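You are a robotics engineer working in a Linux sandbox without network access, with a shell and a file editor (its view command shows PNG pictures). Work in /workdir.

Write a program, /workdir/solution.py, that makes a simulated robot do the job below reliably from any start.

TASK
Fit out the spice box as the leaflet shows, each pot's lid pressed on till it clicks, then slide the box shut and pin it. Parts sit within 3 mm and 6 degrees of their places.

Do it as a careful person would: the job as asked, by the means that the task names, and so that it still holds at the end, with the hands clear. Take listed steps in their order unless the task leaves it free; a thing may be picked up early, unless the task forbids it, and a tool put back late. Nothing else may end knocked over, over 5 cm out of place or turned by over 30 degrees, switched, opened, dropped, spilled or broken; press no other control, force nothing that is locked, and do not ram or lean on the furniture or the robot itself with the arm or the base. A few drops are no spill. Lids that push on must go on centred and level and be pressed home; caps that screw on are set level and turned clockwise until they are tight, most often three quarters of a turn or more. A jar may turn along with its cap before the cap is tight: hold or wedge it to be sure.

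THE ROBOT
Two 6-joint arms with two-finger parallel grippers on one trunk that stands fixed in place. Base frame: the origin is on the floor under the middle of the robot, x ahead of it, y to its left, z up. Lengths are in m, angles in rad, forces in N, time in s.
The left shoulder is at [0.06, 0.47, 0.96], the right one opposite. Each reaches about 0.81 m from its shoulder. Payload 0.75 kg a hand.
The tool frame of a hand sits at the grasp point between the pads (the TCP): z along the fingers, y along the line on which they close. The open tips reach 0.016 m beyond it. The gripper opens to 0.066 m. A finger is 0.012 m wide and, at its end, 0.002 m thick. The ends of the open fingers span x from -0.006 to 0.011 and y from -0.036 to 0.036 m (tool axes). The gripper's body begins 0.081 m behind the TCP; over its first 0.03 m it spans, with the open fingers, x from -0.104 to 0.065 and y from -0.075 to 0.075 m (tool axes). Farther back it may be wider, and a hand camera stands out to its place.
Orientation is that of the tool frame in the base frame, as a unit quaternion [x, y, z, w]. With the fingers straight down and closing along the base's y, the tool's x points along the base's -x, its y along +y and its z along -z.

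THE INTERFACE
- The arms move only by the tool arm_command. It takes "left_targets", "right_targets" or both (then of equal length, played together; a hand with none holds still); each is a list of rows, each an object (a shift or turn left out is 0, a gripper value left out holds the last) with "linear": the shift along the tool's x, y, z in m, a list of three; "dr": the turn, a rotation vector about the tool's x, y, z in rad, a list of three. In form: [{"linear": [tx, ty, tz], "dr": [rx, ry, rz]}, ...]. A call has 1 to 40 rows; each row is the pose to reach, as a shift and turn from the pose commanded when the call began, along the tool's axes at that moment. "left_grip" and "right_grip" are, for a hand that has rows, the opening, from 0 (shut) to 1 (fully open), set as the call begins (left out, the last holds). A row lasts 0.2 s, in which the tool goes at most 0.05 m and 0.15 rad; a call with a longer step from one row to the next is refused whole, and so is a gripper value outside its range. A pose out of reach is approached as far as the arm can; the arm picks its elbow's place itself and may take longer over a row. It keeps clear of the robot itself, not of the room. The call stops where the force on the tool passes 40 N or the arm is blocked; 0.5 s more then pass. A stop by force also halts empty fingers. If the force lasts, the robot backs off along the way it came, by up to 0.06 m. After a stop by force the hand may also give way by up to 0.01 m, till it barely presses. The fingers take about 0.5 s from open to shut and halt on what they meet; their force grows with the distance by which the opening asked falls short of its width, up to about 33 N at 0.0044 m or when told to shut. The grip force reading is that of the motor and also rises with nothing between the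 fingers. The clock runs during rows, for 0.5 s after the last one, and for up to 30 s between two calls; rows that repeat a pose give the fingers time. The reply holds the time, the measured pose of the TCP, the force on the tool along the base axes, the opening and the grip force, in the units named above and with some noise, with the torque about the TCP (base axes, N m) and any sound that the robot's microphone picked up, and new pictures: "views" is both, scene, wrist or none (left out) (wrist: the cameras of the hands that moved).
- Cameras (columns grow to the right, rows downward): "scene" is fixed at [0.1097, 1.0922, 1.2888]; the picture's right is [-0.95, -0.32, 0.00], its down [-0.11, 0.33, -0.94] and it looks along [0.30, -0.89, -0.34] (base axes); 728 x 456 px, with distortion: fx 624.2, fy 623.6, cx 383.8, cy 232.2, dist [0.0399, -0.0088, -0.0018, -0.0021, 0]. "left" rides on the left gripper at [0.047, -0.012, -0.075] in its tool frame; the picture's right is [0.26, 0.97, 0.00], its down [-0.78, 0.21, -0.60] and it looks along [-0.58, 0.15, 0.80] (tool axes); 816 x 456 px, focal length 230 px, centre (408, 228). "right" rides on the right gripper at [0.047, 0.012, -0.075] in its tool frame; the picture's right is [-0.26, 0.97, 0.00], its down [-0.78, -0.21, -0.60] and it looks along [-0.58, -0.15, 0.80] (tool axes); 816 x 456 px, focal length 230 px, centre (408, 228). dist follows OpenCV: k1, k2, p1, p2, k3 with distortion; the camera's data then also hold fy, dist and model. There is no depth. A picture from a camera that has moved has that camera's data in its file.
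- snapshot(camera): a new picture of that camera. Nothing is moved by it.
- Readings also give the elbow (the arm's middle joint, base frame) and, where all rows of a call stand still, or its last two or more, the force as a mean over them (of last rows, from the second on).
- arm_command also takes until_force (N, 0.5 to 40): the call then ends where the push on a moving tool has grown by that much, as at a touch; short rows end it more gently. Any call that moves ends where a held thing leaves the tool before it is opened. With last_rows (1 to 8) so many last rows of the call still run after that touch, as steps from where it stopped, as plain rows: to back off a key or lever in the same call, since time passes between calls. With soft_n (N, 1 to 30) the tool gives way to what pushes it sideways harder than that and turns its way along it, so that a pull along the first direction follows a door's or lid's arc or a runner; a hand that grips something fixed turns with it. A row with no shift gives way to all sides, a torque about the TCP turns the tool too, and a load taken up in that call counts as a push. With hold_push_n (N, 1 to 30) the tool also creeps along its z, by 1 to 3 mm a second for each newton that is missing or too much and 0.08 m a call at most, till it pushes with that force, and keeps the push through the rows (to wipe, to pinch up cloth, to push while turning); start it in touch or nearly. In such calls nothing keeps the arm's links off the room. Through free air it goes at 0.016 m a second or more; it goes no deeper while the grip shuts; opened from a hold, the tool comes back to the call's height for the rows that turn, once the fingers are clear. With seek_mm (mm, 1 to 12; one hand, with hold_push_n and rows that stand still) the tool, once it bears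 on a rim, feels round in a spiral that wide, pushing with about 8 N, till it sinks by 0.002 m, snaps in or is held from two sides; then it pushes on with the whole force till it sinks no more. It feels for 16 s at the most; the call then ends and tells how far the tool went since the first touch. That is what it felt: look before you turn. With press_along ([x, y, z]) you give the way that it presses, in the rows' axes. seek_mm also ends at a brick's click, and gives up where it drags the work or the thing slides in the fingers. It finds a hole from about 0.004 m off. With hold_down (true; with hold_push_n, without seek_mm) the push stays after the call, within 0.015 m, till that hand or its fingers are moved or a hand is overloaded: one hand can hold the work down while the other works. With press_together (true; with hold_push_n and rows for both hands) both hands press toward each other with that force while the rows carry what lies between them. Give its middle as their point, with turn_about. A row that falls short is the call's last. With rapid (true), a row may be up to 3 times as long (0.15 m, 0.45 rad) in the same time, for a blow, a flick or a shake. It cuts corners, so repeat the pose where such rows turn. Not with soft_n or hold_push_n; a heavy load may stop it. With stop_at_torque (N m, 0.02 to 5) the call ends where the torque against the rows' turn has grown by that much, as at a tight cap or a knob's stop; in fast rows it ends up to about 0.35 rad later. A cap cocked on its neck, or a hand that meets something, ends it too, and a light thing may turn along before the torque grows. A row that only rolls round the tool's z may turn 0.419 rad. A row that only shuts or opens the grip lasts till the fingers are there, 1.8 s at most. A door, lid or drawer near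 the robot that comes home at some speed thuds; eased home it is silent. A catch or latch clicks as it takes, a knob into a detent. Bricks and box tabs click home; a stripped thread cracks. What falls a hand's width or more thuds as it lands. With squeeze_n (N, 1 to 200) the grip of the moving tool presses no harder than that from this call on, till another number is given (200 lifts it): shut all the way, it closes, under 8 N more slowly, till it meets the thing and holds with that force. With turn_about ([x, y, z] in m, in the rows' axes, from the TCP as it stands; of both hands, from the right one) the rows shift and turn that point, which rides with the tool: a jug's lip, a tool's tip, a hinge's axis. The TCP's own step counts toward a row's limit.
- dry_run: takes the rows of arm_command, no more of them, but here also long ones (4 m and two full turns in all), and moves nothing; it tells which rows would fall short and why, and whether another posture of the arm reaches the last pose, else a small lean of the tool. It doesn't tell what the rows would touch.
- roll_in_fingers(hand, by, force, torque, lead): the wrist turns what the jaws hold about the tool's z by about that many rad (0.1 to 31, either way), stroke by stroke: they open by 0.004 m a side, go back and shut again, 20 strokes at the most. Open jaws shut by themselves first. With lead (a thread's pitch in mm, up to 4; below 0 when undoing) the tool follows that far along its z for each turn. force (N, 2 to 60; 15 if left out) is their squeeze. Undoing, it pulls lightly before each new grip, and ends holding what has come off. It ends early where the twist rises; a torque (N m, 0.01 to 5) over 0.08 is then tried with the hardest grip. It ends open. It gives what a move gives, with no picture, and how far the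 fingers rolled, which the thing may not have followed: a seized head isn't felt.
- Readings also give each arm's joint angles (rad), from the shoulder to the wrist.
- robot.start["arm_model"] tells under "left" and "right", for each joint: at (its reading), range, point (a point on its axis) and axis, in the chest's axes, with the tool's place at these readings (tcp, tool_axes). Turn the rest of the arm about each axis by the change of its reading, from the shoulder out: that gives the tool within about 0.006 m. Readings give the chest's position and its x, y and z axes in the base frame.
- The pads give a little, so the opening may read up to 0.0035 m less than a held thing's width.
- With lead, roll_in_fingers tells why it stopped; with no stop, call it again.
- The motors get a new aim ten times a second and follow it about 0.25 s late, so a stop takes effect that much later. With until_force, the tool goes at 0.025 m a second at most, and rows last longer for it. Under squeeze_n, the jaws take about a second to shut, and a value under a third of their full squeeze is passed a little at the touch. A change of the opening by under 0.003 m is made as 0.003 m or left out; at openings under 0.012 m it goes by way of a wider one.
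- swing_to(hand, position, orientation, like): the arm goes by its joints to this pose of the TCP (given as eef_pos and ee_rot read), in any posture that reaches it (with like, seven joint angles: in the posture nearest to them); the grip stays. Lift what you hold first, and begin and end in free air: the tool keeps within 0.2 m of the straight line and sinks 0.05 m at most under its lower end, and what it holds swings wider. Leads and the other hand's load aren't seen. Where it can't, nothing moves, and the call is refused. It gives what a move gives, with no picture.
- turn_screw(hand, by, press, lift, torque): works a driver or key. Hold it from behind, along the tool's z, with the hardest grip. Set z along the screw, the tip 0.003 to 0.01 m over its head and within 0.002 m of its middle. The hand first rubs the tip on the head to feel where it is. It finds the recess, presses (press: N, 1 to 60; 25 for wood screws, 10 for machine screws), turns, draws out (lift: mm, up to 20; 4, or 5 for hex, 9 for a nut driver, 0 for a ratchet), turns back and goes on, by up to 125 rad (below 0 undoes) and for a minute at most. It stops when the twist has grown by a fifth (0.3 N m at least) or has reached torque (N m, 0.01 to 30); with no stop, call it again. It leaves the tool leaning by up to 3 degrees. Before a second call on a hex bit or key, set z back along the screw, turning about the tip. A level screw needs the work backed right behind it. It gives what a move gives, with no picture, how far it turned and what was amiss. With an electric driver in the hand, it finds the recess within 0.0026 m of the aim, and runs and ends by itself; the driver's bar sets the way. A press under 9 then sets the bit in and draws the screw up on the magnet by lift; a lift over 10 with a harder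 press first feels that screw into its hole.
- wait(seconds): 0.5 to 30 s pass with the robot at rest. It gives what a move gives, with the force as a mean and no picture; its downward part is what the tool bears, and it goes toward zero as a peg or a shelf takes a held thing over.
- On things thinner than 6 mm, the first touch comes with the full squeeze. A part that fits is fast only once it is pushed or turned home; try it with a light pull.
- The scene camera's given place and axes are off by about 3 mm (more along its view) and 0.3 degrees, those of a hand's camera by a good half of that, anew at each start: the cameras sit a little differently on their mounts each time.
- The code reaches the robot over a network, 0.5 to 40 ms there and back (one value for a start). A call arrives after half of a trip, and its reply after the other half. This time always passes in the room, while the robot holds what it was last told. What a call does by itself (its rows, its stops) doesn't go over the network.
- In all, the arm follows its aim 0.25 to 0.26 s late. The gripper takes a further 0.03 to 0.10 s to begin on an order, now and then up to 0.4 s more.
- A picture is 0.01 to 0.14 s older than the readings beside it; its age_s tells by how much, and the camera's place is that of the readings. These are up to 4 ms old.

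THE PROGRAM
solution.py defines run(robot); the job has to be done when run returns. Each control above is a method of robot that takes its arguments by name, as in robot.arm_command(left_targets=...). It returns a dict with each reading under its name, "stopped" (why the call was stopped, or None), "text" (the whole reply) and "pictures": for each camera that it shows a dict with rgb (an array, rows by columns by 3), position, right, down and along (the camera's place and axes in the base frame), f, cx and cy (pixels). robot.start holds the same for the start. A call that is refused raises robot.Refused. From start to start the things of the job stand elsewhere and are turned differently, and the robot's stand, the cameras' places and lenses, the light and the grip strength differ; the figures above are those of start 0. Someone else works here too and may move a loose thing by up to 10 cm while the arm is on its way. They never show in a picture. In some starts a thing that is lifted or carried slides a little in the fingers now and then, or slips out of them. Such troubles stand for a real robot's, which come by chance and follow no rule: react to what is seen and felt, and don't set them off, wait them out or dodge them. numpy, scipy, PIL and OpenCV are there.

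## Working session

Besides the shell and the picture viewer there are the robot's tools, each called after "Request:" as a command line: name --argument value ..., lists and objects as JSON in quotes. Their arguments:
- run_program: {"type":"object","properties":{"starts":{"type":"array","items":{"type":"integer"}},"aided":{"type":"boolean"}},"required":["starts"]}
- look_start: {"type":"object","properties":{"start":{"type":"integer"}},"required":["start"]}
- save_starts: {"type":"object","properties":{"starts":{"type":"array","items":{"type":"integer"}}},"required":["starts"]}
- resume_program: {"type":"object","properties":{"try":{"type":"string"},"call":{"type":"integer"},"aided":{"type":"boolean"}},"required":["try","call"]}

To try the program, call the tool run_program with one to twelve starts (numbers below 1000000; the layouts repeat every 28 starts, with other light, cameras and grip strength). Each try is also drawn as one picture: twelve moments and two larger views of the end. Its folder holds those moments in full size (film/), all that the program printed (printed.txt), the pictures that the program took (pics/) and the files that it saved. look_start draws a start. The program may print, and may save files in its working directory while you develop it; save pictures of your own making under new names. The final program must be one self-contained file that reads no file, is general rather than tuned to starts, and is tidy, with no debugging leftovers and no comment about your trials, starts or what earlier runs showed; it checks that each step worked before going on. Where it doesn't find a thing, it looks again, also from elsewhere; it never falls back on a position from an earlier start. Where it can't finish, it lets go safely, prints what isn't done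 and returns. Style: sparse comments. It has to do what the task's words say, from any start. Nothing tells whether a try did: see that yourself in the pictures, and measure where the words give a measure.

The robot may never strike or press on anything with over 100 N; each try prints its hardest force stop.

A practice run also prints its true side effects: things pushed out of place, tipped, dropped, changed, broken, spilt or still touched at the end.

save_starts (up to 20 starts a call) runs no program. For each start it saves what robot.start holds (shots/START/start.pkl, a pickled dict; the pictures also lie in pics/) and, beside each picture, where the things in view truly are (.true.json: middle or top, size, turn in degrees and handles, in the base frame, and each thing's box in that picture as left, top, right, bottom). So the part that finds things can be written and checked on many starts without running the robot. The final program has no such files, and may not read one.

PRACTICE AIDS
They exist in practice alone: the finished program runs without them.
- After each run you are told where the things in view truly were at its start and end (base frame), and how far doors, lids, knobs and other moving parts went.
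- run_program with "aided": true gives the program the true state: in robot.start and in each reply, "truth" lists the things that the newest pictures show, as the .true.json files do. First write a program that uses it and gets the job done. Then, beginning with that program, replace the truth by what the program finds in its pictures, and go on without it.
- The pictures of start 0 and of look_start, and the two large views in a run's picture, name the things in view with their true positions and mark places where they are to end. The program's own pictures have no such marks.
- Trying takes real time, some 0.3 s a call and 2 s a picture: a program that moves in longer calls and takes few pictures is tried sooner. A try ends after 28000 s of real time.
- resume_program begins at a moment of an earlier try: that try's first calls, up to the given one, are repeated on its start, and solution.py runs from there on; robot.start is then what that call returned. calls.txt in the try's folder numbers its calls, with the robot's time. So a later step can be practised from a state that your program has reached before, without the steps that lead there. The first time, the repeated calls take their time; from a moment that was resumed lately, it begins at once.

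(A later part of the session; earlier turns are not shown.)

```bash
cd /workdir; cat src/40_world.py
```

```text
# ---------------------------------------------------------------- what is where

STAND_HALF, STAND_SLOPE, STAND_SIZE = 0.21, 0.51, (0.2, 0.27)


def spread(*sigmas):
    return np.diag(np.square(sigmas))


class Thing:
    """A part. It lies on the table, sits in another part, or is held; `local` is its pose there."""

    def __init__(self, name, shape, rests=(np.eye(4),), turns=0, sides=1, least=0.55):
        self.name, self.shape, self.rests, self.turns, self.sides = name, shape, rests, turns, sides
        self.rest = rests[0]
        self.place = self.holder = self.local = self.index = None
        self.trust, self.least = 0, least

    @property
    def known(self):
        return self.holder is not None or self.place is not None

    @property
    def pose(self):
        if self.holder is not None:
            return self.holder.pose @ self.local
        return self.lying(self.place)

    def lying(self, place):
        return upright(place[0], place[1], TABLE, place[2]) @ self.rest

    def put_in(self, holder, local):
        self.holder, self.local, self.place = holder, local, None


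class World:
    """A Kalman filter over the arms' joint errors and the places of the things on the table."""

    def __init__(self, arms, things):
        self.arms, self.things = arms, things
        self.stand, self.corner = upright(0.6, -0.1, TABLE), np.array([0.4, -0.4])
        for k, arm in enumerate(arms):
            arm.index, arm.seen_at = slice(6 * k, 6 * k + 6), arm.q
        for k, thing in enumerate(things):
            thing.index = slice(12 + 3 * k, 15 + 3 * k)
        self.cov = np.zeros((12 + 3 * len(things),) * 2)
        for arm in arms:
            self.doubt(arm, 0.006, 0.055)

    def doubt(self, arm, shift, turn):
        undo = np.linalg.inv(arm.jacobian(arm.q))
        self.cov[arm.index, arm.index] += undo @ spread(*[shift] * 3, *[turn] * 3) @ undo.T + shift ** 2 * np.eye(6)

    def loosen(self, thing, shift, turn):
        self.cov[thing.index, thing.index] += spread(shift, shift, turn if thing.turns else 0)

    def lay(self, thing, place, shift, turn, rest=None):
        thing.place, thing.holder = np.array(place, float), None
        thing.rest = thing.rest if rest is None else rest
        self.cov[thing.index], self.cov[:, thing.index] = 0, 0
        self.loosen(thing, shift, turn)

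    def occluders(self, view, but):
        back = inv(view.camera)
        return [(t.shape, back @ t.pose) for t in self.things if t.known and t is not but]

    def relative(self, view, thing):
        """The thing's pose in the camera frame, and its derivative by the filter's state."""
        T, arm = thing.pose, view.arm
        J = arm.jacobian(view.q + arm.offset)
        G = np.zeros((6, len(self.cov)))
        G[:, arm.index] = -J
        G[:3, arm.index] -= np.cross(J[3:].T, T[:3, 3] - arm.fk(view.q + arm.offset)[:3, 3]).T
        G[:2, thing.index] = np.c_[np.eye(2), np.cross(UP, T[:3, 3] - thing.place)[:2]]
        G[5, thing.index.stop - 1] = 1
        return inv(view.camera) @ T, np.vstack([T[:3, :3].T @ G[:3], T[:3, :3].T @ G[3:]])

    def misfit(self, X, shape):
        """Covariance of the errors in one picture that don't average out."""
        middle = apply(X, shape.middle)
        far, size = np.linalg.norm(middle), np.linalg.norm(shape.high - shape.low)
        ray, pixel = X[:3, :3].T @ unit(middle), far / FOCAL
        C = spread(*[0.2 * MM + 0.3 * pixel] * 3, *[0.002 + 0.8 * pixel / size] * 3)
        C[:3, :3] += np.outer(ray, ray) * (far * (0.003 + 0.9 * pixel / size)) ** 2
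        return C

    def absorb(self, view, thing, match):
        soften = np.linalg.inv(np.eye(6) + match.info @ self.misfit(match.X, thing.shape))
        info, gone = soften @ match.info, 0
        for _ in range(3):
            X, G = self.relative(view, thing)
            gain = self.cov @ G.T @ np.linalg.inv(np.eye(6) + info @ G @ self.cov @ G.T)
            total = gain @ (soften @ match.pull + info @ (np.dot(G, gone + np.zeros(len(self.cov))) - twist(inv(match.X) @ X)))
            for arm in self.arms:
                arm.offset = arm.offset + (total - gone)[arm.index]
            for other in self.things:
                if other.place is not None:
                    other.place = other.place + (total - gone)[other.index]
            gone = total
        self.cov = self.cov - gain @ info @ G @ self.cov
        self.cov = (self.cov + self.cov.T) / 2

    def in_view(self, view, thing):
        """The share of the thing's edges that this picture should show."""
        X = inv(view.camera) @ thing.pose
        if np.linalg.norm(X[:3, 3]) > 0.5:
            return 0.0
        P, _, sure = thing.shape.edges(inv(X)[:3, 3])
        return view.visible(X, P[sure], self.occluders(view, thing)).mean()

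    def convincing(self, view, thing, match, least=0.5):
        return match.quality > least and view.likeness(thing.shape, match.X, self.occluders(view, thing)) > 0.5

    def track(self, view, thing):
        """Look for a thing at the place where it should be."""
        X, G = self.relative(view, thing)
        prior = G @ self.cov @ G.T
        if np.sqrt(np.trace(prior[:2, :2])) > 0.035 * np.linalg.norm(X[:3, 3]) + 0.003:
            return self.search(view, thing)
        match = view.fit(thing.shape, X, prior + self.misfit(X, thing.shape), self.occluders(view, thing))
        if match.seen > 0.12 and (match.quality > 0.7 or self.convincing(view, thing, match)):
            self.absorb(view, thing, match)
            return True
        return False

    def candidates(self, view, thing, rest):
        """Places on the table at which the picture has roughly the thing's colours and edges."""
        shape, back = thing.shape, inv(view.camera)
        colour, skin = next(iter(shape.skin.items()))
        size, skin = np.linalg.norm(shape.high - shape.low), apply(rest, skin)
        cell = 0.006 if size > 0.1 else 0.0025
        grid = np.stack(np.meshgrid(np.arange(0.26, 0.86, cell), np.arange(-0.66, 0.6, cell),
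                                    TABLE + skin[:, 2].mean()), -1)[:, :, 0]
        C = apply(back, grid)
        heat = lookup(view.colour(colour), project(C)) * view.shows(C) * (np.linalg.norm(C, axis=2) < 0.5)
        heat[heat > 0.1] *= view.visible(back, grid[heat > 0.1], self.occluders(view, thing), -4 * MM)
        heat = cv2.GaussianBlur(np.float32(heat * (heat > 0.1)), (0, 0), 0.7 * np.sqrt(skin.var(0).sum()) / cell)
        tops = np.argwhere((heat == cv2.dilate(heat, np.ones((7, 7)))) & (heat > 0.025))
        steps = 7 if thing.turns else 13
        offsets = np.array(spots(*[np.arange(-steps, steps + 1) * cell] * 2, 0))
        yaws = np.arange(thing.turns or 1) * 2 * np.pi / (thing.turns or 1)
        found = []
        for top in sorted(map(tuple, tops), key=lambda top: -heat[top])[:5]:
            for yaw in yaws:
                middle = grid[top] - rot((0, 0, yaw)) @ skin.mean(0)
                X = back @ upright(*middle, yaw) @ rest
                shifts = (offsets @ back[:3, :3].T)[:, None]
                P, T, sure = shape.edges(inv(X)[:3, 3])
                keep = np.flatnonzero(sure)[::1 + sure.sum() // 80]
                normal = image_motion(X[:3, :3], apply(X, P[keep]), T[keep] @ X[:3, :3].T)[0]
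                bins = np.rint(np.arctan2(normal[:, 1], normal[:, 0]) * 8 / np.pi).astype(int) % 8
                C = apply(X, P[keep]) + shifts
                ok = view.shows(C)
                edges = lookup(view.contrast(), project(C))[:, np.arange(len(keep)), bins]
                score = (edges * ok).sum(1) / (ok.sum(1) + 0.3 * len(keep))
                for name, P in shape.skin.items():
                    C = apply(X, P) + shifts
                    score *= np.minimum(0.25 + lookup(view.colour(name), project(C)).mean(1) * 1.5, 1)
                k = score.argmax()
                found.append((score[k], np.r_[(middle + offsets[k])[:2], yaw]))
        best = []
        for score, place in sorted(found, key=lambda entry: -entry[0]):
            if score > 0.15 and all(np.hypot(*(place - other)[:2]) > size / 3 or abs(wrap((place - other)[2])) > 0.6 for other in best):
                best.append(place)
        return best[:6]

    def attempt(self, view, thing, rest, place):
        """Fit the thing at a place; None unless it is convincing."""
        before = thing.place, thing.rest, thing.holder, self.cov.copy()
        self.lay(thing, place, 0.03, 0.09, rest)
        X, G = self.relative(view, thing)
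        prior, ray = G @ self.cov @ G.T, X[:3, :3].T @ unit(apply(X, thing.shape.middle))
        bearing = (np.eye(3) - np.outer(ray, ray)) @ np.c_[np.eye(3), np.cross(thing.shape.middle, np.eye(3))]
        prior -= prior @ bearing.T @ np.linalg.solve(bearing @ prior @ bearing.T + 0.004 ** 2 * np.eye(3), bearing @ prior)
        match = view.fit(thing.shape, X, prior + self.misfit(X, thing.shape), self.occluders(view, thing))
        if hasattr(self, "spy"): self.spy(view, thing, match)
        good = match.seen > 0.6 and self.convincing(view, thing, match, thing.least) and not self.crowded(thing)
        good = good and self.halo(view, thing, match) < 0.3
        thing.place, thing.rest, thing.holder, self.cov = before
        base = view.camera @ match.X @ inv(rest)
        return (match, rest, np.r_[base[:2, 3], yaw_of(base)]) if good else None

    def search(self, view, thing):
        """Look for a thing anywhere in the picture."""
        found = [self.attempt(view, thing, rest, place) for rest in thing.rests for place in self.candidates(view, thing, rest)]
        found = sorted(filter(None, found), key=lambda entry: -entry[0].quality)
        if not found:
            return False
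        match, rest, place = found[0]
        for k in range(1, thing.sides):
            other = self.attempt(view, thing, rest, found[0][2] + (0, 0, 2 * np.pi * k / thing.sides))
            if other and other[0].quality > match.quality:
                match, rest, place = other
        if thing.place is None or rest is not thing.rest or not self.expected(view, thing, match):
            self.lay(thing, place, 0.03, 0.5, rest)
        self.absorb(view, thing, match)
        return True

    def expected(self, view, thing, match):
        X, G = self.relative(view, thing)
        d = twist(inv(X) @ match.X)
        n = 6 if thing.turns else 3
        return d[:n] @ np.linalg.solve((G @ self.cov @ G.T + 4 * self.misfit(X, thing.shape))[:n, :n], d[:n]) < 20

    def halo(self, view, thing, match):
        """How much of the thing's colour lies just outside its outline."""
        def hull(shape, X):
            return cv2.convexHull(np.int32(np.clip(project(apply(X, shape.points)), -2000, 2000)))

        ring = np.zeros(view.free.shape, np.uint8)
        cv2.polylines(ring, [hull(thing.shape, match.X)], True, 1, 13)
        for shape, X in [(thing.shape, match.X), *self.occluders(view, thing)]:
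            if apply(X, shape.points)[:, 2].min() > 0.01:
                cv2.polylines(ring, [hull(shape, X)], True, 0, 5)
                cv2.fillConvexPoly(ring, hull(shape, X), 0)
        ring &= view.free
        return (view.colour(next(iter(thing.shape.skin))) * ring).sum() / (ring.sum() + 1)

    def crowded(self, thing):
        """Whether a larger thing lies at this thing's place."""
        for other in self.things:
            if other.place is not None and other is not thing and other.shape.radius >= thing.shape.radius:
                P = apply(inv(other.pose), apply(thing.pose, thing.shape.middle))
                if (np.abs(P - other.shape.middle) < (other.shape.high - other.shape.low) / 2).all():
                    return True
        return False

    def line_score(self, views, P, along):
        """How clearly the pictures show edges through each set of points P (sets, points, 3)."""
        total = count = 0
        for view in views:
            back = inv(view.camera)
            C = apply(back, P)
            ok = view.shows(C) & (np.linalg.norm(C, axis=-1) < 0.5)
            d = project(C + 0.001 * along @ back[:3, :3].T) - project(C)
            bins = np.rint(np.arctan2(d[..., 0], -d[..., 1]) * 8 / np.pi).astype(int) % 8
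            total = total + (np.take_along_axis(lookup(view.contrast(), project(C)), bins[..., None], -1)[..., 0] * ok).sum(1)
            count = count + ok.sum(1)
        return total / (count + 0.3 * P.shape[1])

    def find_furniture(self, views):
        """The table's near right corner, and the foot of the leaflet's stand."""
        outermost = np.vstack([apply(t.pose, t.shape.points) for t in self.things if t.known]).min(0)
        for k, first, run in ((0, 0.2, np.arange(-0.45, 0.3, 0.012)), (1, -0.7, np.arange(0.38, 0.62, 0.008))):
            across, along = np.eye(3)[[k, 1 - k]]
            tried = np.arange(first, outermost[k] - 0.004, 0.002)
            P = [np.outer(run - run.mean(), along + slant * across) + run.mean() * along + at * across + TABLE * UP
                 for at in tried for slant in np.linspace(-0.02, 0.02, 7)]
            score = self.line_score(views, np.array(P), along)
            self.corner[k] = tried[score.argmax() // 7] if score.max() > 0.35 else outermost[k]
        slope = np.array([STAND_SLOPE, 0, 1])
        sheet = np.array(spots((0,), np.linspace(-0.19, 0.19, 12), 0) + [h * slope + (0, y, 0) for h in np.arange(0.01, 0.09, 0.015) for y in (-STAND_HALF, STAND_HALF)])
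        along = np.array([(0, 1, 0)] * 12 + [unit(slope)] * 12)
        shifts = np.array(spots(np.arange(0.56, 0.8, 0.004), np.arange(-0.3, 0.1, 0.005), TABLE))
        best = 0
        for yaw in np.arange(-12, 13, 1.5) * DEG:
            R = rot((0, 0, yaw))
            score = self.line_score(views, sheet @ R.T + shifts[:, None], along @ R.T)
            if score.max() > best:
                best, self.stand = score.max(), upright(*shifts[score.argmax()], yaw)
        return best

    def clearance(self, P, ignore=(), sideways=1.0):
        """How near the points come to the stand or to any thing."""
        x, y, z = apply(inv(self.stand), P).T
        gap = np.max([0.89 * (STAND_SLOPE * z - x), np.abs(y) - STAND_HALF, x - STAND_SIZE[0], z - STAND_SIZE[1]], 0).min() - 0.008
        low, high = P.min(0), P.max(0)
        for thing in self.things:
            if thing.known and thing not in ignore:
                T = thing.pose
                if np.linalg.norm(T[:3, 3] - np.clip(T[:3, 3], low, high)) < thing.shape.radius + 0.08:
                    gap = min(gap, thing.shape.distance(apply(inv(T), P), sideways))
        return gap

    def elbow_room(self, shape, poses, ignore):
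        """For each pose, the distance from the shape's footprint to the other things; below 0 off the table."""
        origin, cell = np.array([0.15, -0.75]), 0.002
        free = np.ones((750, 400), np.uint8)
        outlines = [apply(t.pose, t.shape.points) for t in self.things if t.known and t not in ignore]
        for P in [apply(self.stand, spots((0, STAND_SIZE[0]), (-STAND_HALF, STAND_HALF), 0)), *outlines]:
            cv2.fillConvexPoly(free, cv2.convexHull(np.int32(np.rint((P[:, :2] - origin) / cell))), 0)
        distance = cv2.distanceTransform(free, cv2.DIST_L2, 5) * cell
        P = np.unique(np.rint(shape.points / 0.008), axis=0) * 0.008
        P = np.vstack([P, (P + shape.middle) / 2])
        P = (P @ np.swapaxes(poses[..., :3, :3], -1, -2) + poses[..., None, :3, 3])[..., :2]
        return np.where((P - self.corner).min((-1, -2)) > 0.008, lookup(distance, (P - origin) / cell).min(-1), -1)

    def observe(self, view, seek=()):
        """Update from one picture; returns the things that it showed."""
        arm = view.arm
        moved = np.linalg.norm(view.q - arm.seen_at)
        self.cov[arm.index, arm.index] += np.eye(6) * (0.0008 ** 2 + 0.002 ** 2 * moved)
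        arm.seen_at, seen = view.q, []
        for thing in self.things:
            share = self.in_view(view, thing) if thing.place is not None else 0
            if share > 0.15 and not self.crowded(thing) and self.track(view, thing):
                thing.trust = min(thing.trust + 1, 3)
            elif thing.holder is not None:
                continue
            elif (share > 0.8 or thing in seek and not thing.known) and self.search(view, thing):
                thing.trust = 1
            else:
                thing.trust -= int(share > 0.8 or thing.place is not None and self.crowded(thing))
                if thing.trust <= 0:
                    thing.place = None
                continue
            seen.append(thing)
        return seen


COLOUR_CELLS = {"red": (-1, 1), "yellow": (1, 1), "green": (-1, -1), "blue": (1, -1)}


def make_things():
    lying = frame((-0.0225, 0, 0.007), rot((0, np.pi / 2, 0)))
    things = [Thing("box", box_shape(), turns=36, sides=4, least=0.76), Thing("rack", rack_shape(True), turns=36, least=0.7),
              Thing("sliding lid", cover_shape(), turns=36)]
    things += [Thing(f"{colour} pot", pot_shape(colour)) for colour in COLOUR_CELLS]
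    things += [Thing(f"{colour} pot lid", lid_shape(colour)) for colour in COLOUR_CELLS]
    things += [Thing("pin", pin_shape(), [lying], turns=24, sides=2)]
    racked = frame((0, 0, 0.006))
    return things + [Thing(f"{name} divider", divider_shape(name == "lower"), [racked], turns=36) for name in ("lower", "upper")]
```

```bash
cd /workdir; cat src/50_hands.py src/60_job.py
```

```text
# ---------------------------------------------------------------- looking, taking and putting

PAD = np.array([3, 0, 13]) * MM
HOVER = 0.04
TURNS = np.array([upright(0, 0, 0, k * np.pi / 12) for k in range(24)])
LOOKOUTS = [(0.35, 0.1, 0), (0.42, 0.1, 0.25), (0.52, 0.15, 0.4), (0.55, 0.42, 0.4), (0.43, 0.42, 0.25), (0.33, 0.33, 0)]


def above(T, height):
    return shifted(T, height * UP)


class Grip:
    """A hand pose in a thing's frame. Lengths in mm: the width held, the openings to come and to go with, the room needed."""

    def __init__(self, point, yaw, lean, width, opening, release, cost=0.0, rest=np.eye(4), tight=2.5):
        R = pointing(yaw, lean)
        self.tool = inv(rest) @ frame(np.array(point) * MM - R @ PAD, R)
        self.width, self.opening, self.release, self.tight = np.array([width, opening, release, tight]) * MM
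        self.cost = cost + abs(lean)


class Hands:
    def __init__(self, robot):
        self.robot = robot
        self.left, self.right = self.arms = [Arm(robot, "left"), Arm(robot, "right")]
        self.world = World(self.arms, make_things())
        self.things = {thing.name: thing for thing in self.world.things}

    def side(self, arm):
        return 1 if arm is self.left else -1

    def family(self, thing):
        return [t for t in self.world.things if thing and (t is thing or t.holder is thing)]

    def travel(self, arm, goal, gap=None):
        """Take the hand to a pose, only as high over the things as it must go."""
        start, load = arm.pose, self.family(arm.held)
        P = hand_points(max(arm.gap, gap or 0))
        if arm.held:
            P = np.vstack([P, apply(arm.held.local, arm.held.shape.points)])
        middle = (start[:3, 3] + goal[:3, 3]) / 2
        back = 0.3 * (arm.shoulder - middle) * (1, 1, 0) + middle
        lowest = max(start[2, 3], goal[2, 3])
        for z in np.arange(lowest, max(lowest, 1.0) + 0.01, 0.015):
            ends = [above(T, z - T[2, 3]) for T in (start, goal)]
            for via in ([], [frame((*back[:2], z), start[:3, :3])], [frame((*back[:2], z), goal[:3, :3])]):
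                poses = [start, ends[0], *via, ends[1], goal]
                legs = [arm.route(A, B) if np.abs(A - B).max() > 1e-6 else [] for A, B in zip(poses, poses[1:])]
                if all(leg is not None for leg in legs):
                    sweep = (apply(arm.fk(q), P) for leg in legs[1:-1] for q in leg)
                    if all(min(Q[:, 2].min() - TABLE, self.world.clearance(Q, load, 0.5)) > 0.011 for Q in sweep):
                        return arm.follow([q for leg in legs for q in leg], gap)
        raise Trouble(f"no free way for the {arm.name} arm")

    def use(self, arm):
        """Get the other arm out of the way."""
        other = self.right if arm is self.left else self.left
        rest = frame((0.24, 0.52 * self.side(other), 0.98), pointing(0))
        if np.linalg.norm(other.error(rest)[:3]) > 0.05:
            self.travel(other, rest)
        return arm

    def look(self, arm, seek=(), gap=None):
        view = arm.look(gap)
        view.felt = arm.held and self.feel(view)
        view.seen = self.world.observe(view, seek)
        return view

    def feel(self, view):
        """Measure how the held thing sits in the fingers."""
        arm, thing = view.arm, view.arm.held
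        lever = np.eye(6)
        lever[:3, 3:] = np.cross(apply(inv(arm.taken), PAD), np.eye(3)).T
        lever = lever @ np.kron(np.eye(2), arm.taken[:3, :3].T)
        plays = spread(1.2 * MM, 0.5 * MM, 1.2 * MM, 0.02, 0.03, 0.02), spread(5 * MM, 1.5 * MM, 5 * MM, 0.05, 0.15, 0.05)
        firm, slid = (view.fit(thing.shape, inv(arm.mount) @ arm.taken, lever @ play @ lever.T) for play in plays)
        match = slid if slid.quality > firm.quality + 0.08 else firm
        self.note(f"feel {thing.name} q {firm.quality:.2f} {slid.quality:.2f} seen {match.seen:.2f}", twist(arm.mount @ match.X @ inv(arm.taken)) * 1000)
        if match.quality > 0.55:
            thing.local = arm.mount @ match.X
            arm.taken = thing.local if match is slid else arm.taken
        return match.quality > 0.55

    def survey(self):
        """Calibrate the cameras and find the things."""
        world, views = self.world, []
        wanted = [thing for thing in world.things if "divider" not in thing.name]
        for arm in (self.right, self.left):
            self.use(arm)
            for k, (x, y, lean) in enumerate(LOOKOUTS):
                self.travel(arm, frame((x, y * self.side(arm), 0.97), pointing(0, lean)))
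                shots = [(arm.look(gap).rgb, arm.gap) for gap in (MAX_GAP, 0.045, 0.03)] if k == 0 else []
                if shots:
                    calibrate_camera(arm, shots)
                for gap in sorted((0.005, MAX_GAP), key=lambda gap: abs(gap - arm.gap)):
                    views.append(self.look(arm, wanted, gap))
                    views[-1].cache.clear()
        for arm in self.arms:
            world.doubt(arm, 0.002, 0.012)
        for thing in wanted:
            world.loosen(thing, 0.003, 0.02)
        for view in views:
            world.observe(view, wanted)
            view.cache.clear()
        world.find_furniture(views[::2])

    def best_pose(self, arm, thing, grip, poses, costs, gap):
        """Of some poses of a thing, the cheapest at which the hand has room with this grip."""
        P, ignore, best = hand_points(gap), self.family(thing), (np.inf, None)
        for k in np.argsort(costs)[:120]:
            if costs[k] >= best[0]:
                break
            Q = apply(poses[k] @ grip.tool, P)
            room = min(self.world.clearance(Q + h * UP, ignore) for h in (0, 0.015, 0.035, 0.06))
            if room > grip.tight and Q[:, 2].min() > TABLE + 1 * MM:
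                best = min(best, (costs[k] + 100 * max(0.01 - room, 0), k), key=lambda entry: entry[0])
        return best

    def plan(self, arm, thing, grips, goals, costs=0.0):
        """The cheapest way to take a thing and put it at one of the goals: cost, grip, and the goal's number."""
        starts = thing.pose @ (TURNS if not thing.turns else TURNS[:1])
        tools = np.array([grip.tool for grip in grips])[:, None]
        takes, puts = arm.strain(starts @ tools), arm.strain(goals @ tools) + costs
        bounds, best = takes.min(1) + puts.min(1) + [grip.cost for grip in grips], (np.inf, None, None)
        for k in np.argsort(bounds):
            grip = grips[k]
            if bounds[k] >= best[0]:
                break
            take, start = self.best_pose(arm, thing, grip, starts, takes[k], grip.opening)
            if take + puts[k].min() + grip.cost < best[0]:
                put, goal = self.best_pose(arm, thing, grip, goals, puts[k], grip.release)
                if take + put + grip.cost < best[0]:
                    best = (take + put + grip.cost, (grip, TURNS[start]), goal)
        return best

    def take(self, arm, thing, grip, turn):
        """Pick a thing up; False if it is not where it was thought to be."""
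        self.use(arm)
        thing.rest = thing.rest @ turn
        planned = thing.pose
        self.travel(arm, above(planned @ grip.tool, HOVER), grip.opening)
        for height in (0.018, 0.0):
            view = self.look(arm, [thing])
            self.note("take", thing.name, [t.name for t in view.seen], twist(inv(planned) @ thing.pose) * 1000 if thing.known else None)
            if thing not in view.seen or np.abs(twist(inv(planned) @ thing.pose) / np.repeat([0.006, 0.12], 3)).max() > 1:
                return False
            T = above(thing.pose @ grip.tool, height)
            arm.move(T, step=0.007)
            arm.trim(T, height=(1 if height == 0 else 3) * MM)
        self.note("err", arm.error(T) * 1000)
        arm.taken = inv(arm.pose) @ thing.pose
        arm.taken[1, 3] -= apply(arm.taken @ grip.tool, PAD)[1]
        arm.grip(0, 5)
        self.note("gap", arm.gap, arm.error(T) * 1000)
        thing.put_in(arm, arm.taken)
        arm.held, arm.hold = thing, grip
        return True

    def hand_for(self, arm, T, height=0.0):
        """The hand's pose that holds the thing this high above the pose T."""
        return above(T, height) @ inv(arm.held.local)

    def let_go(self, arm, holder=None):
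        thing, T = arm.held, arm.held.pose
        arm.grip(arm.hold.release, 5)
        arm.held, thing.trust = None, 2
        if holder:
            thing.put_in(holder, inv(holder.pose) @ T)
        else:
            thing.rest = thing.rests[0]
            base = T @ inv(thing.rest)
            self.world.lay(thing, (*base[:2, 3], yaw_of(base)), 0.002, 0.04)
        arm.move(above(arm.pose, HOVER), step=0.015)

    def put_down(self, arm, T):
        arm.move(above(arm.pose, 0.02))
        self.look(arm)
        self.travel(arm, self.hand_for(arm, T, 0.02))
        self.look(arm)
        arm.move(self.hand_for(arm, T, 0.008))
        arm.trim(self.hand_for(arm, T, 0.008), 2 * MM, 2 * MM, 1.5 * DEG)
        arm.move(self.hand_for(arm, T, -0.001), step=0.005)
        self.let_go(arm)

    def note(self, *words):
        pass
# ---------------------------------------------------------------- the job

LEANS = (0, 0.15, 0.3, 0.45, 0.6, 0.75, 0.9, 1.0)
FLIPS = (0, np.pi)


def box_grips():
    walls = [((x, y, 50), 0) for x in (-22, 17) for y in (-66.5, 66.5)] + [((-69, y, 50), np.pi / 2) for y in (-20, 20)]
    return [Grip(point, yaw + flip, lean, 9, 30, 22) for point, yaw in walls for flip in FLIPS for lean in LEANS[:5]]


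def divider_grips():
    return [Grip((x, 0, 29), flip, lean, 4, 20, 12, abs(x) * 0.01) for x in (-32, -20, 20, 32) for flip in FLIPS for lean in LEANS[:4]]


def rim_grips():
    return [Grip((0, y, 28.5), 0, lean, 4, 16, 8, tight=-1) for y in (-23, 23) for lean in LEANS[:2]]


def pot_grips():
    return [Grip((0, 0, 17), 0, lean, 50, 66, 62) for lean in LEANS]


def knob_grips(leans=LEANS):
    return [Grip((0, 0, 13 + 3 * np.cos(lean) + 5 * np.sin(lean)), 0, lean, 14, 30, 20, tight=1.5) for lean in leans]


def bar_grips(leans=LEANS[:4]):
    return [Grip((64, 0, 10 + 4 * lean), side * np.pi / 2, lean, 14, 30, 24, 0.2 * (side < 0)) for side in (-1, 1) for lean in leans]


def pin_grips(rest, leans, flips):
    return [Grip((15.5, 0, 8.3), flip, lean, 14, 28, 22, rest=rest) for lean in leans for flip in flips]


def cell(colour, z, out=0.032):
    x, y = COLOUR_CELLS[colour]
    return upright(-0.0025 + out * x, out * y, z)


class Job(Hands):
    def bring(self, thing, carries, grips):
        """Move a thing to a free spot where the right hand can take it with one of the grips."""
        xs, ys = self.world.corner[0] + np.arange(0.04, 0.25, 0.02), np.arange(self.world.corner[1] + 0.04, 0.12, 0.02)
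        poses = np.array([upright(x, y, TABLE) for x in xs for y in ys])[:, None] @ TURNS[::2] @ thing.rests[0]
        room = self.world.elbow_room(thing.shape, poses, [thing])
        ease = (self.right.strain(poses[:, :, None] @ [grip.tool for grip in grips]) + [grip.cost for grip in grips]).min(2)
        costs = 2 * (ease if thing.turns else ease.min(1, keepdims=True)) + 40 * np.maximum(0.04 - room, 0)
        costs += np.linalg.norm(poses[..., :3, 3] - thing.pose[:3, 3], axis=-1)
        usable = (room > 0.012) & np.isfinite(costs)
        plans = [(self.plan(arm, thing, carries, poses[usable], costs[usable]), arm) for arm in self.arms]
        (cost, how, goal), arm = min(plans, key=lambda entry: entry[0][0])
        self.note("bring", thing.name, arm.name, cost, how and how[0].cost, how and twist(poses[usable][goal]) * 1000)
        if how is None:
            raise Trouble(f"the {thing.name} is out of reach")
        if self.take(arm, thing, *how):
            self.put_down(arm, poses[usable][goal])

    def fetch(self, thing, carries, grips, seats):
        """Get a thing into the right hand; returns the seat in the box that it is to go to."""
        for _ in range(5):
            cost, how, goal = self.plan(self.right, thing, grips, self.things["box"].pose @ seats)
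            self.note("plan", thing.name, cost, how and how[0].cost)
            if how is None:
                self.bring(thing, carries, grips)
            elif self.take(self.right, thing, *how):
                return seats[goal]
        raise Trouble(f"could not take the {thing.name}")

    def descend(self, seat, heights):
        arm, box = self.right, self.things["box"]
        arm.move(above(arm.pose, 0.025))
        self.look(arm)
        self.travel(arm, self.hand_for(arm, box.pose @ seat, heights[0]))
        for height in heights[1:]:
            view = self.look(arm)
            self.note("rel", twist(inv(box.pose @ seat) @ arm.held.pose) * 1000, box in view.seen)
            arm.move(self.hand_for(arm, box.pose @ seat, height), step=0.007)
            if height > 0.002:
                arm.trim(self.hand_for(arm, box.pose @ seat, height), height=3 * MM)
        self.look(arm)
        self.note("rel", twist(inv(box.pose @ seat) @ arm.held.pose) * 1000)

    def set_pot(self, colour):
        pot = self.things[f"{colour} pot"]
        seat = self.fetch(pot, pot_grips(), rim_grips(), cell(colour, 0.0063, 0.0335) @ TURNS)
        self.descend(seat, (0.08, 0.045, 0.01, -0.001))
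        self.let_go(self.right, self.things["box"])

    def press_lid(self, colour):
        arm, box, pot, lid = self.right, self.things["box"], self.things[f"{colour} pot"], self.things[f"{colour} pot lid"]
        seat = self.fetch(lid, knob_grips(), knob_grips(LEANS[:2]), upright(*pot.local[:2, 3], 0.0323) @ TURNS)
        heard = arm.heard
        self.descend(seat, (0.055, 0.03, 0.01, 0.002))
        for force in (8, 14, 20, 26):
            arm.push(self.hand_for(arm, box.pose @ seat), -force * UP)
            if arm.heard > heard:
                break
        arm.push(self.hand_for(arm, box.pose @ seat), 0 * UP)
        self.look(arm)
        self.note("rel", twist(inv(box.pose @ seat) @ arm.held.pose) * 1000)
        self.let_go(arm, box)
```

```bash
cd /workdir; for f in tools/build.py tools/dev.py tools/off.py tools/show.py tools/lib.py tools/common.py tools/ev_survey.py exp.py; do echo "#### $f"; cat $f; done; ls; ls runs
```

```text
#### tools/build.py
import sys,glob,base64,pickle
s=''.join(open(f).read().rstrip('\n')+'\n\n\n' for f in sorted(glob.glob('/workdir/src/*.py'))).rstrip('\n')+'\n'
for f in sys.argv[1:]:
    if f.endswith('.pkl'):
        f=glob.glob(f)[0]; b=open(f,'rb').read(); s+='\nRESUME=%r\n'%base64.b64encode(b); print('resume',f.split('/')[-2],'call',pickle.loads(b)['n'])
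    else: s+='\n\n'+open(f).read()
open('/workdir/solution.py','w').write(s); compile(s,'solution.py','exec'); print(len(s.split('\n')),'lines')
#### tools/dev.py
import pickle, traceback, time
np.set_printoptions(suppress=True,linewidth=170,precision=1)
class Tap:
    def __init__(s,robot): s.r=robot; s.start=robot.start; s.Refused=robot.Refused; s.log=[]; s.tag=''; s.n=0
    def __getattr__(s,k):
        def f(**kw):
            rep=getattr(s.r,k)(**kw); s.n+=1; s.log.append((s.tag,{a:b for a,b in rep.items() if a!='pictures'},{'call':k}))
            odd=[l for l in rep['text'].split('\n') if not l.startswith(('clock','left','right','chest')) and l.strip()]
            if odd or rep['stopped']: NOTE('   >>',rep['stopped'],odd)
            return rep
        return f
    def dump(s): pickle.dump((s.start,s.log,VIEWS),open('log.pkl','wb'))
VIEWS=[]; TAP=[]
def NOTE(*w):
    with open('notes.txt','a') as f: print('[%d v%d]'%(TAP[0].n,len(VIEWS)-1),*w,file=f)
Hands.note=lambda s,*w:NOTE(*w)
_look=Hands.look
def look(s,arm,*a,**k):
    VIEWS.append(None); v=_look(s,arm,*a,**k); b=inv(v.camera)
    VIEWS[-1]=dict(png=cv2.imencode('.png',v.rgb)[1],hand=arm.name,q=v.q,offset=arm.offset,mount=arm.mount,gap=arm.gap,tone=arm.table_tone,X={t.name:b@t.pose for t in s.world.things if t.known},held=arm.held and arm.held.name,seen=[t.name for t in v.seen],n=TAP[0].n,truth=arm.reply.get('truth'))
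    return v
Hands.look=look
def tapped(fn):
    def run(robot):
        r=Tap(robot); TAP[:]=[r]; t0=time.time()
        try: fn(r)
        except Exception: NOTE(traceback.format_exc()); print(traceback.format_exc()[-400:])
        finally: NOTE('real %.0f s'%(time.time()-t0)); r.dump()
    return run

RESUME=None
def CHECK(H,name):
    ref=lambda o:('@',o.name) if isinstance(o,(Thing,Arm)) else ('G',dict(o.__dict__)) if isinstance(o,Grip) else o
    pack=lambda o,skip:{k:ref(v) for k,v in o.__dict__.items() if k not in skip}
    S=dict(start={k:v for k,v in H.robot.start.items() if k in('arm_model','chest position') or k.startswith(('left','right'))},n=TAP[0].n,
      things={t.name:pack(t,('shape','rests','least','turns','sides')) for t in H.world.things},arms={a.name:pack(a,('robot','reply')) for a in H.arms},
      world=pack(H.world,('arms','things')),job=pack(H,('robot','left','right','arms','world','things')))
    pickle.dump(S,open('ck_%s.pkl'%name,'wb')); NOTE('CHECK',name)
def BEGIN(robot,cls):
    if RESUME is None: return cls(robot)
    import base64
    S=pickle.loads(base64.b64decode(RESUME)); robot.start=S['start']; robot.n=S['n']; H=cls(robot); N={**H.things,'left':H.left,'right':H.right}
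    def val(v):
        if isinstance(v,tuple) and len(v)==2 and isinstance(v[0],str):
            if v[0]=='@': return N[v[1]]
            if v[0]=='G': g=Grip.__new__(Grip); g.__dict__.update(v[1]); return g
        return v
    for o,d in [(N[k],d) for k,d in {**S['things'],**S['arms']}.items()]+[(H.world,S['world']),(H,S['job'])]:
        for k,v in d.items(): setattr(o,k,val(v))
    H.things['rack'].shape=rack_shape(False)
    return H
#### tools/off.py
exec(open('/workdir/tools/lib.py').read()); exec(open('/workdir/tools/dev.py').read())
import base64
NOTE=print; Hands.note=lambda s,*w:print(*w)
def restore(f):
    global RESUME
    RESUME=base64.b64encode(open(glob.glob('/workdir/runs/'+f)[0],'rb').read()); return BEGIN(Fake(None),Job)
#### tools/show.py
exec(open('/workdir/tools/lib.py').read())
def devviews(run):
    st,L,VS=rlog(run); th={t.name:t for t in make_things()}; out=[]
    for d in VS:
        if d is None: out.append(None); continue
        a=Arm(Fake(st),d['hand']); a.q,a.offset,a.mount,a.gap,a.table_tone=d['q'],d['offset'],d['mount'],d['gap'],d['tone']
        v=View(a,cv2.imdecode(d['png'],1)); v.d=d; out.append(v)
    return st,L,out,th
if __name__=='__main__':
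    st,L,V,th=devviews(sys.argv[1]); ims=[]; plain='-p' in sys.argv; full='-f' in sys.argv
    for k in [int(a) for a in sys.argv[2:] if a[0]!='-' or a[1].isdigit()]:
        v=V[k]; it=[] if plain else [(th[n].shape,X) for n,X in v.d['X'].items()]
        im=draw(v,it,1,.7,mask=False) if full else draw(v,it,2,.7,crop=((408,150),820,600),mask=False)
        cv2.putText(im,'v%d'%k,(5,20),0,.7,(255,255,255),2); ims.append(im)
    save('a',grid(ims,2))
#### tools/lib.py
import sys,glob,time
sys.path.insert(0,'/workdir/tools')
for f in sorted(glob.glob('/workdir/src/*.py')): exec(compile(open(f).read(),f,'exec'))
from common import *
np.set_printoptions(suppress=True,linewidth=170,precision=2)
class Fake:
    def __init__(s,st): s.start=st
def draw(view,items,s=2,gam=.8,crop=None,mask=True):
    """items: (shape,X[,others])"""
    im=cv2.resize(((view.rgb/255.)**gam*255).astype('u1'),None,fx=s,fy=s,interpolation=cv2.INTER_CUBIC)
    if mask:
        m=cv2.resize(view.free,None,fx=s,fy=s,interpolation=cv2.INTER_NEAREST); cv2.drawContours(im,cv2.findContours(m,cv2.RETR_LIST,cv2.CHAIN_APPROX_NONE)[0],-1,(255,0,255),1)
    for it in items:
        sh,X=it[:2]; P,T,_=sh.edges(inv(X)[:3,3]); ok=view.visible(X,P,[(sh,X)]+[o[:2] for o in items if o is not it])
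        for q in project(apply(X,P[ok])): cv2.circle(im,tuple(np.round(((q+.5)*s-.5)*16).astype(int)),12,(0,255,255),-1,cv2.LINE_AA,4)
    if crop is not None:
        c,w,h=crop; x=int(np.clip(c[0]*s-w/2,0,im.shape[1]-w)); y=int(np.clip(c[1]*s-h/2,0,im.shape[0]-h)); im=im[y:y+h,x:x+w]
    return im
def cov(*s): return np.diag(np.array(s,float)**2)
def shapefit(views,maker,par,free,iters=8):
    """views: [view,X]"""
    par=dict(par); m=len(free)
    for it in range(iters):
        sh=maker(**par); H=np.eye(m+6*len(views)); H[m:,m:]*=1e3; g=np.zeros(len(H)); rs=[]
        alt=[maker(**{**par,k:par[k]+1e-4}) for k in free]
        for j,(v,X,*oth) in enumerate(views):
            eye=inv(X)[:3,3]; P,T,_=sh.edges(eye); ok=v.visible(X,P,[(sh,X)]+oth); C=apply(X,P[ok])
            n,J3=image_motion(X[:3,:3],C,T[ok]@X[:3,:3].T); off,w=v.peaks(project(C),n,3)
            e=w*np.exp(-.5*(off/(1.5 if it<iters/2 else .7))**2); k=e.argmax(1); r=np.arange(len(k)); ww=e[r,k]; o=off[r,k]
            J=np.zeros((len(k),len(H))); J[:,m+6*j:m+6*j+6]=np.c_[J3,np.cross(P[ok],J3)]
            for i,a in enumerate(alt):
                P2,_,_=a.edges(eye)
                if len(P2)==len(P): J[:,i]=((P2-P)[ok]*J3).sum(1)/1e-4
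            H+=J.T@(ww[:,None]*J); g+=J.T@(ww*o); rs.append(ww.mean())
        d=np.linalg.solve(H,g)
        for i,k in enumerate(free): par[k]+=d[i]
        for j,v in enumerate(views): v[1]=v[1]@nudge(d[m+6*j:m+6*j+6])
    print({k:round(float(v),2) for k,v in par.items()},np.round(rs,2))
    return par
def truth_of(T):
    out={}
    for t in T:
        n=t['name']
        n={'spice box':'box','locking pin':'pin'}.get(n,n).replace('spice pot','pot')
        if 'rack' in n: n='rack'
        if 'sliding' in n: n='sliding lid'
        out[n]=t
    return out
def drawworld(w,v,s=1,**k):
    b=inv(v.camera); return draw(v,[(t.shape,b@t.pose) for t in w.things if t.known],s,**k)
def survey_data(run):
    st,L=rlog(run); A={h:Arm(Fake(st),h) for h in('left','right')}; T=list(st['truth'])
    S=[(list(r['pictures'])[0],r) for tag,r,c in L if tag=='survey']
    for h,r in S: T+=r['truth']
    for h,a in A.items(): calibrate_camera(a,[(st['pictures'][h]['rgb'],.0661)])
    return st,A,S,truth_of(T[::-1]),T
def truth_world(A,tr,T,i):
    w=World(list(A.values()),make_things()); th={t.name:t for t in w.things}
    for t in w.things:
        if t.name in tr and t.name!='rack':
            c=tr[t.name]; w.lay(t,(*c['centre'][:2],(c['yaw']+(-90 if t.name=='pin' else 0))*DEG),.003 if t.name=='pin' else .0005,.008)
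    xs=sorted({tuple(t['centre'][:2]) for t in T if 'divider' in t['name']})
    w.lay(th['rack'],(*np.mean(xs,0),0),.0005,.002)
    th['lower divider'].put_in(th['rack'],upright(-.02,0,.006,np.pi/2)); th['upper divider'].put_in(th['rack'],upright(.02,0,.006,np.pi/2))
    return w,th
RUNS=sorted(d.split('/')[-1] for d in glob.glob('/workdir/runs/00[78]_*'))
#### tools/common.py
import pickle, json, numpy as np, cv2
def load(i):
    s=pickle.load(open(f'/workdir/shots/{i}/start.pkl','rb'))
    th={}
    for c in ['scene','left','right']:
        seen={}
        for t in json.load(open(f'/workdir/shots/{i}/pics/000_{c}.true.json'))['things']:
            n=t['name']
            if n=='slotted divider': n+=' %.3f %.3f'%tuple(t['centre'][:2])
            th[n]=t
    return s,th
def save(name,im,scale=1):
    if scale!=1: im=cv2.resize(im,None,fx=scale,fy=scale,interpolation=cv2.INTER_CUBIC)
    cv2.imwrite('/workdir/v/'+name+'.png',im[...,::-1])
def rlog(d):
    import glob
    d=sorted(glob.glob('/workdir/runs/%s*'%d))[0]
    return pickle.load(open(d+'/log.pkl','rb'))
def grid(ims,n):
    h=max(i.shape[0] for i in ims); w=max(i.shape[1] for i in ims)
    ims=[cv2.copyMakeBorder(np.ascontiguousarray(i),0,h-i.shape[0],0,w-i.shape[1],0) for i in ims]
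    while len(ims)%n: ims.append(np.zeros_like(ims[0]))
    return np.vstack([np.hstack(ims[j:j+n]) for j in range(0,len(ims),n)])
def scat(x,y,title='',c=None,xl=None,yl=None,W=280,H=240,line=False):
    x=np.array(x,float); y=np.array(y,float); I=np.full((H,W,3),255,'u1')
    xl=xl or (x.min()-1e-6,x.max()+1e-6); yl=yl or (y.min()-1e-6,y.max()+1e-6)
    X=lambda v:int(25+(v-xl[0])/(xl[1]-xl[0])*(W-35)); Y=lambda v:int(H-18-(v-yl[0])/(yl[1]-yl[0])*(H-35))
    for lim,hor in((xl,0),(yl,1)):
        s=10**np.floor(np.log10((lim[1]-lim[0])/3)); s*=5 if (lim[1]-lim[0])/s>15 else 2 if (lim[1]-lim[0])/s>7 else 1
        for v in np.arange(np.ceil(lim[0]/s),lim[1]/s+1e-9)*s:
            g=(120,)*3 if abs(v)<1e-12 else (220,)*3
            if hor: cv2.line(I,(25,Y(v)),(W,Y(v)),g); cv2.putText(I,'%g'%v,(0,Y(v)+3),0,.33,(0,0,0))
            else: cv2.line(I,(X(v),12),(X(v),H-15),g); cv2.putText(I,'%g'%v,(X(v)-8,H-4),0,.33,(0,0,0))
    pal=[(200,0,0),(0,0,220),(0,150,0),(230,140,0),(150,0,180),(0,170,170),(90,90,90),(255,80,160)]
    for k,(a,b) in enumerate(zip(x,y)):
        cv2.circle(I,(X(a),Y(b)),2,pal[0 if c is None else int(c[k])%8],-1)
        if line and k and (c is None or c[k]==c[k-1]): cv2.line(I,(X(x[k-1]),Y(y[k-1])),(X(a),Y(b)),pal[0 if c is None else int(c[k])%8])
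    cv2.putText(I,title,(30,10),0,.4,(0,0,0)); return I
#### tools/ev_survey.py
exec(open('/workdir/tools/lib.py').read())
from multiprocessing import Pool
cv2.setNumThreads(1)
def one(run):
    st,A,S,tr,T=survey_data(run); w=World(list(A.values()),make_things()); ims=[]; t0=time.time(); first={}
    log=[]; V=[]
    def spy(v,t,m):
        if t.name in tr and t.name!='rack' and m.seen>.6:
            e=np.hypot(*((v.camera@m.X)[:2,3]-t.lying((*tr[t.name]['centre'][:2],(tr[t.name]['yaw']-90*(t.name=='pin'))*DEG))[:2,3])); y=abs(wrap(t.place[2]-(tr[t.name]['yaw']-90*(t.name=='pin'))*DEG))*bool(t.turns)
            log.append((t.name,0 if e>.03 else 1 if y>.6 else 2,m.quality,v.likeness(t.shape,m.X,w.occluders(v,t)),w.halo(v,t,m),np.linalg.norm(m.X[:3,3]),run,k))
    w.spy=spy
    for k,(h,r) in enumerate(S):
        a=A[h]; a.read(r); v=View(a,r['pictures'][h]['rgb'])
        for t in w.observe(v,[t for t in w.things[:12] if not t.known]): first.setdefault(t.name,k)
        V.append(v)
    o1=[a.offset for a in A.values()]
    for a in A.values(): w.doubt(a,.002,.012)
    for t in w.things: w.loosen(t,.003,.02)
    for v in V:
        for t in w.observe(v,w.things[:12]): first.setdefault(t.name,99)
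    print(run,[np.round((a.offset-o)*1000) for a,o in zip(A.values(),o1)],np.round(A['left'].offset*1000))
    t1=time.time(); sc=w.find_furniture(V[::2] if len(V)>8 else V); t1=time.time()-t1; lf=[t for n,t in tr.items() if 'leaflet' in n][0]
    fur='edge %.3f stand %.2f %s %.1f %.0fs'%(w.near_edge,sc,np.round((w.stand[:2,3]-lf['centre'][:2])*1000),yaw_of(w.stand)/DEG-lf['yaw']-90,t1)
    ex=Shape([((w.near_edge/MM,-600,740),(w.near_edge/MM,500,740))],step=8); sd=Shape(outline((135,210,265),(0,210,0),(0,-210,0),(135,-210,265)),step=8)
    ims=[draw(v,[(t.shape,inv(v.camera)@t.pose) for t in w.things if t.known]+[(ex,inv(v.camera)),(sd,inv(v.camera)@w.stand)],1) for v in V]
    out=[fur]; kn=[t for t in w.things[:11] if t.known and t.name in tr and t.name!='rack']; M=cv2.estimateAffinePartial2D(np.array([t.place[:2] for t in kn])*1000,np.array([tr[t.name]['centre'][:2] for t in kn])*1000,ransacReprojThreshold=8)[0]; out.append('sc %.3f rot %.1f'%(M[0,0],M[1,0]*57))
    for t in w.things[:12]:
        if not t.known: out.append(t.name+' MISSING'); continue
        if t.name not in tr or t.name=='rack': continue
        e=M@np.r_[t.place[:2]*1000,1]-np.array(tr[t.name]['centre'][:2])*1000; y=wrap(t.place[2]-(tr[t.name]['yaw']-90*(t.name=='pin'))*DEG)/DEG*bool(t.turns)
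        if np.hypot(*e)>2.5 or abs(y)>4: out.append('%s(%d) %s %.0f'%(t.name,first[t.name],np.round(e),y))
    save('s'+run,grid(ims[::len(ims)//8][:8],2))
    return log,'%s %.0fs last %d rack yaw %.1f %s'%(run,time.time()-t0,max(first.values()),w.things[1].place[2]/DEG if w.things[1].known else 999,out)
if __name__=='__main__':
    LL=[]
    for l,o in Pool(2).imap(one,sys.argv[1:] or RUNS): print(o); LL+=l
    pickle.dump(LL,open('/workdir/v/spy.pkl','wb'))
    import re
    kind=lambda n:re.sub('red |green |blue |yellow ','',n)
    im=[]
    for kd in ('box','sliding lid','pot','pot lid','pin'):
        I=np.full((400,400,3),255,'u1'); cv2.putText(I,kd,(5,15),0,.5,(0,0,0))
        for g in range(1,10): cv2.line(I,(g*40,0),(g*40,400),(220,220,220)); cv2.line(I,(0,g*40),(400,g*40),(220,220,220))
        for l in LL:
            if kind(l[0])==kd: cv2.circle(I,(int(l[2]*400),int(400-l[3]*400)),3,[(255,0,0),(0,0,255),(0,170,0)][l[1]],-1 if l[4]<.25 else 1)
        im.append(I)
    save('a',grid(im,3))
#### exp.py
@tapped
def run(robot):
    H=BEGIN(robot,Job); T=H.things; w=H.world; R=H.right; rack=T['rack']; box=T['box']; pin=T['pin']
    seat=H.fetch(pin,pin_grips(pin.rests[0],LEANS,FLIPS),pin_grips(pin.rests[0],(-.6,),(0,)),upright(.0665,0,.0445)@TURNS)
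    CHECK(H,'held')
    H.descend(seat,(.05,.036,.033,.025,.015,.002))
    G=H.hand_for(R,box.pose@seat)
    for f in (4,8,14,20):
        R.push(G,-f*UP); NOTE('push',f,R.error(G)*1000,R.reply['right_force'],R.heard)
    H.look(R); NOTE('rel',twist(inv(box.pose@seat)@pin.pose)*1000)
    R.push(G,0*UP)
    H.let_go(R,box); H.look(R)
    H.travel(R,frame((.44,-.22,.9),pointing(0))); H.look(R,gap=MAX_GAP)
exp.py
pics
runs
shots
solution.py
src
start0
t.py
tools
v
002_start1
004_start2
005_start13
006_start0
006_start4
006_start8
006_start9
007_start14
007_start19
007_start20
007_start3
008_start29
008_start30
008_start33
008_start34
008_start35
008_start38
008_start39
008_start40
009_start30
010_start30
011_start30
012_start30
013_start30
014_start30
015_start30
```

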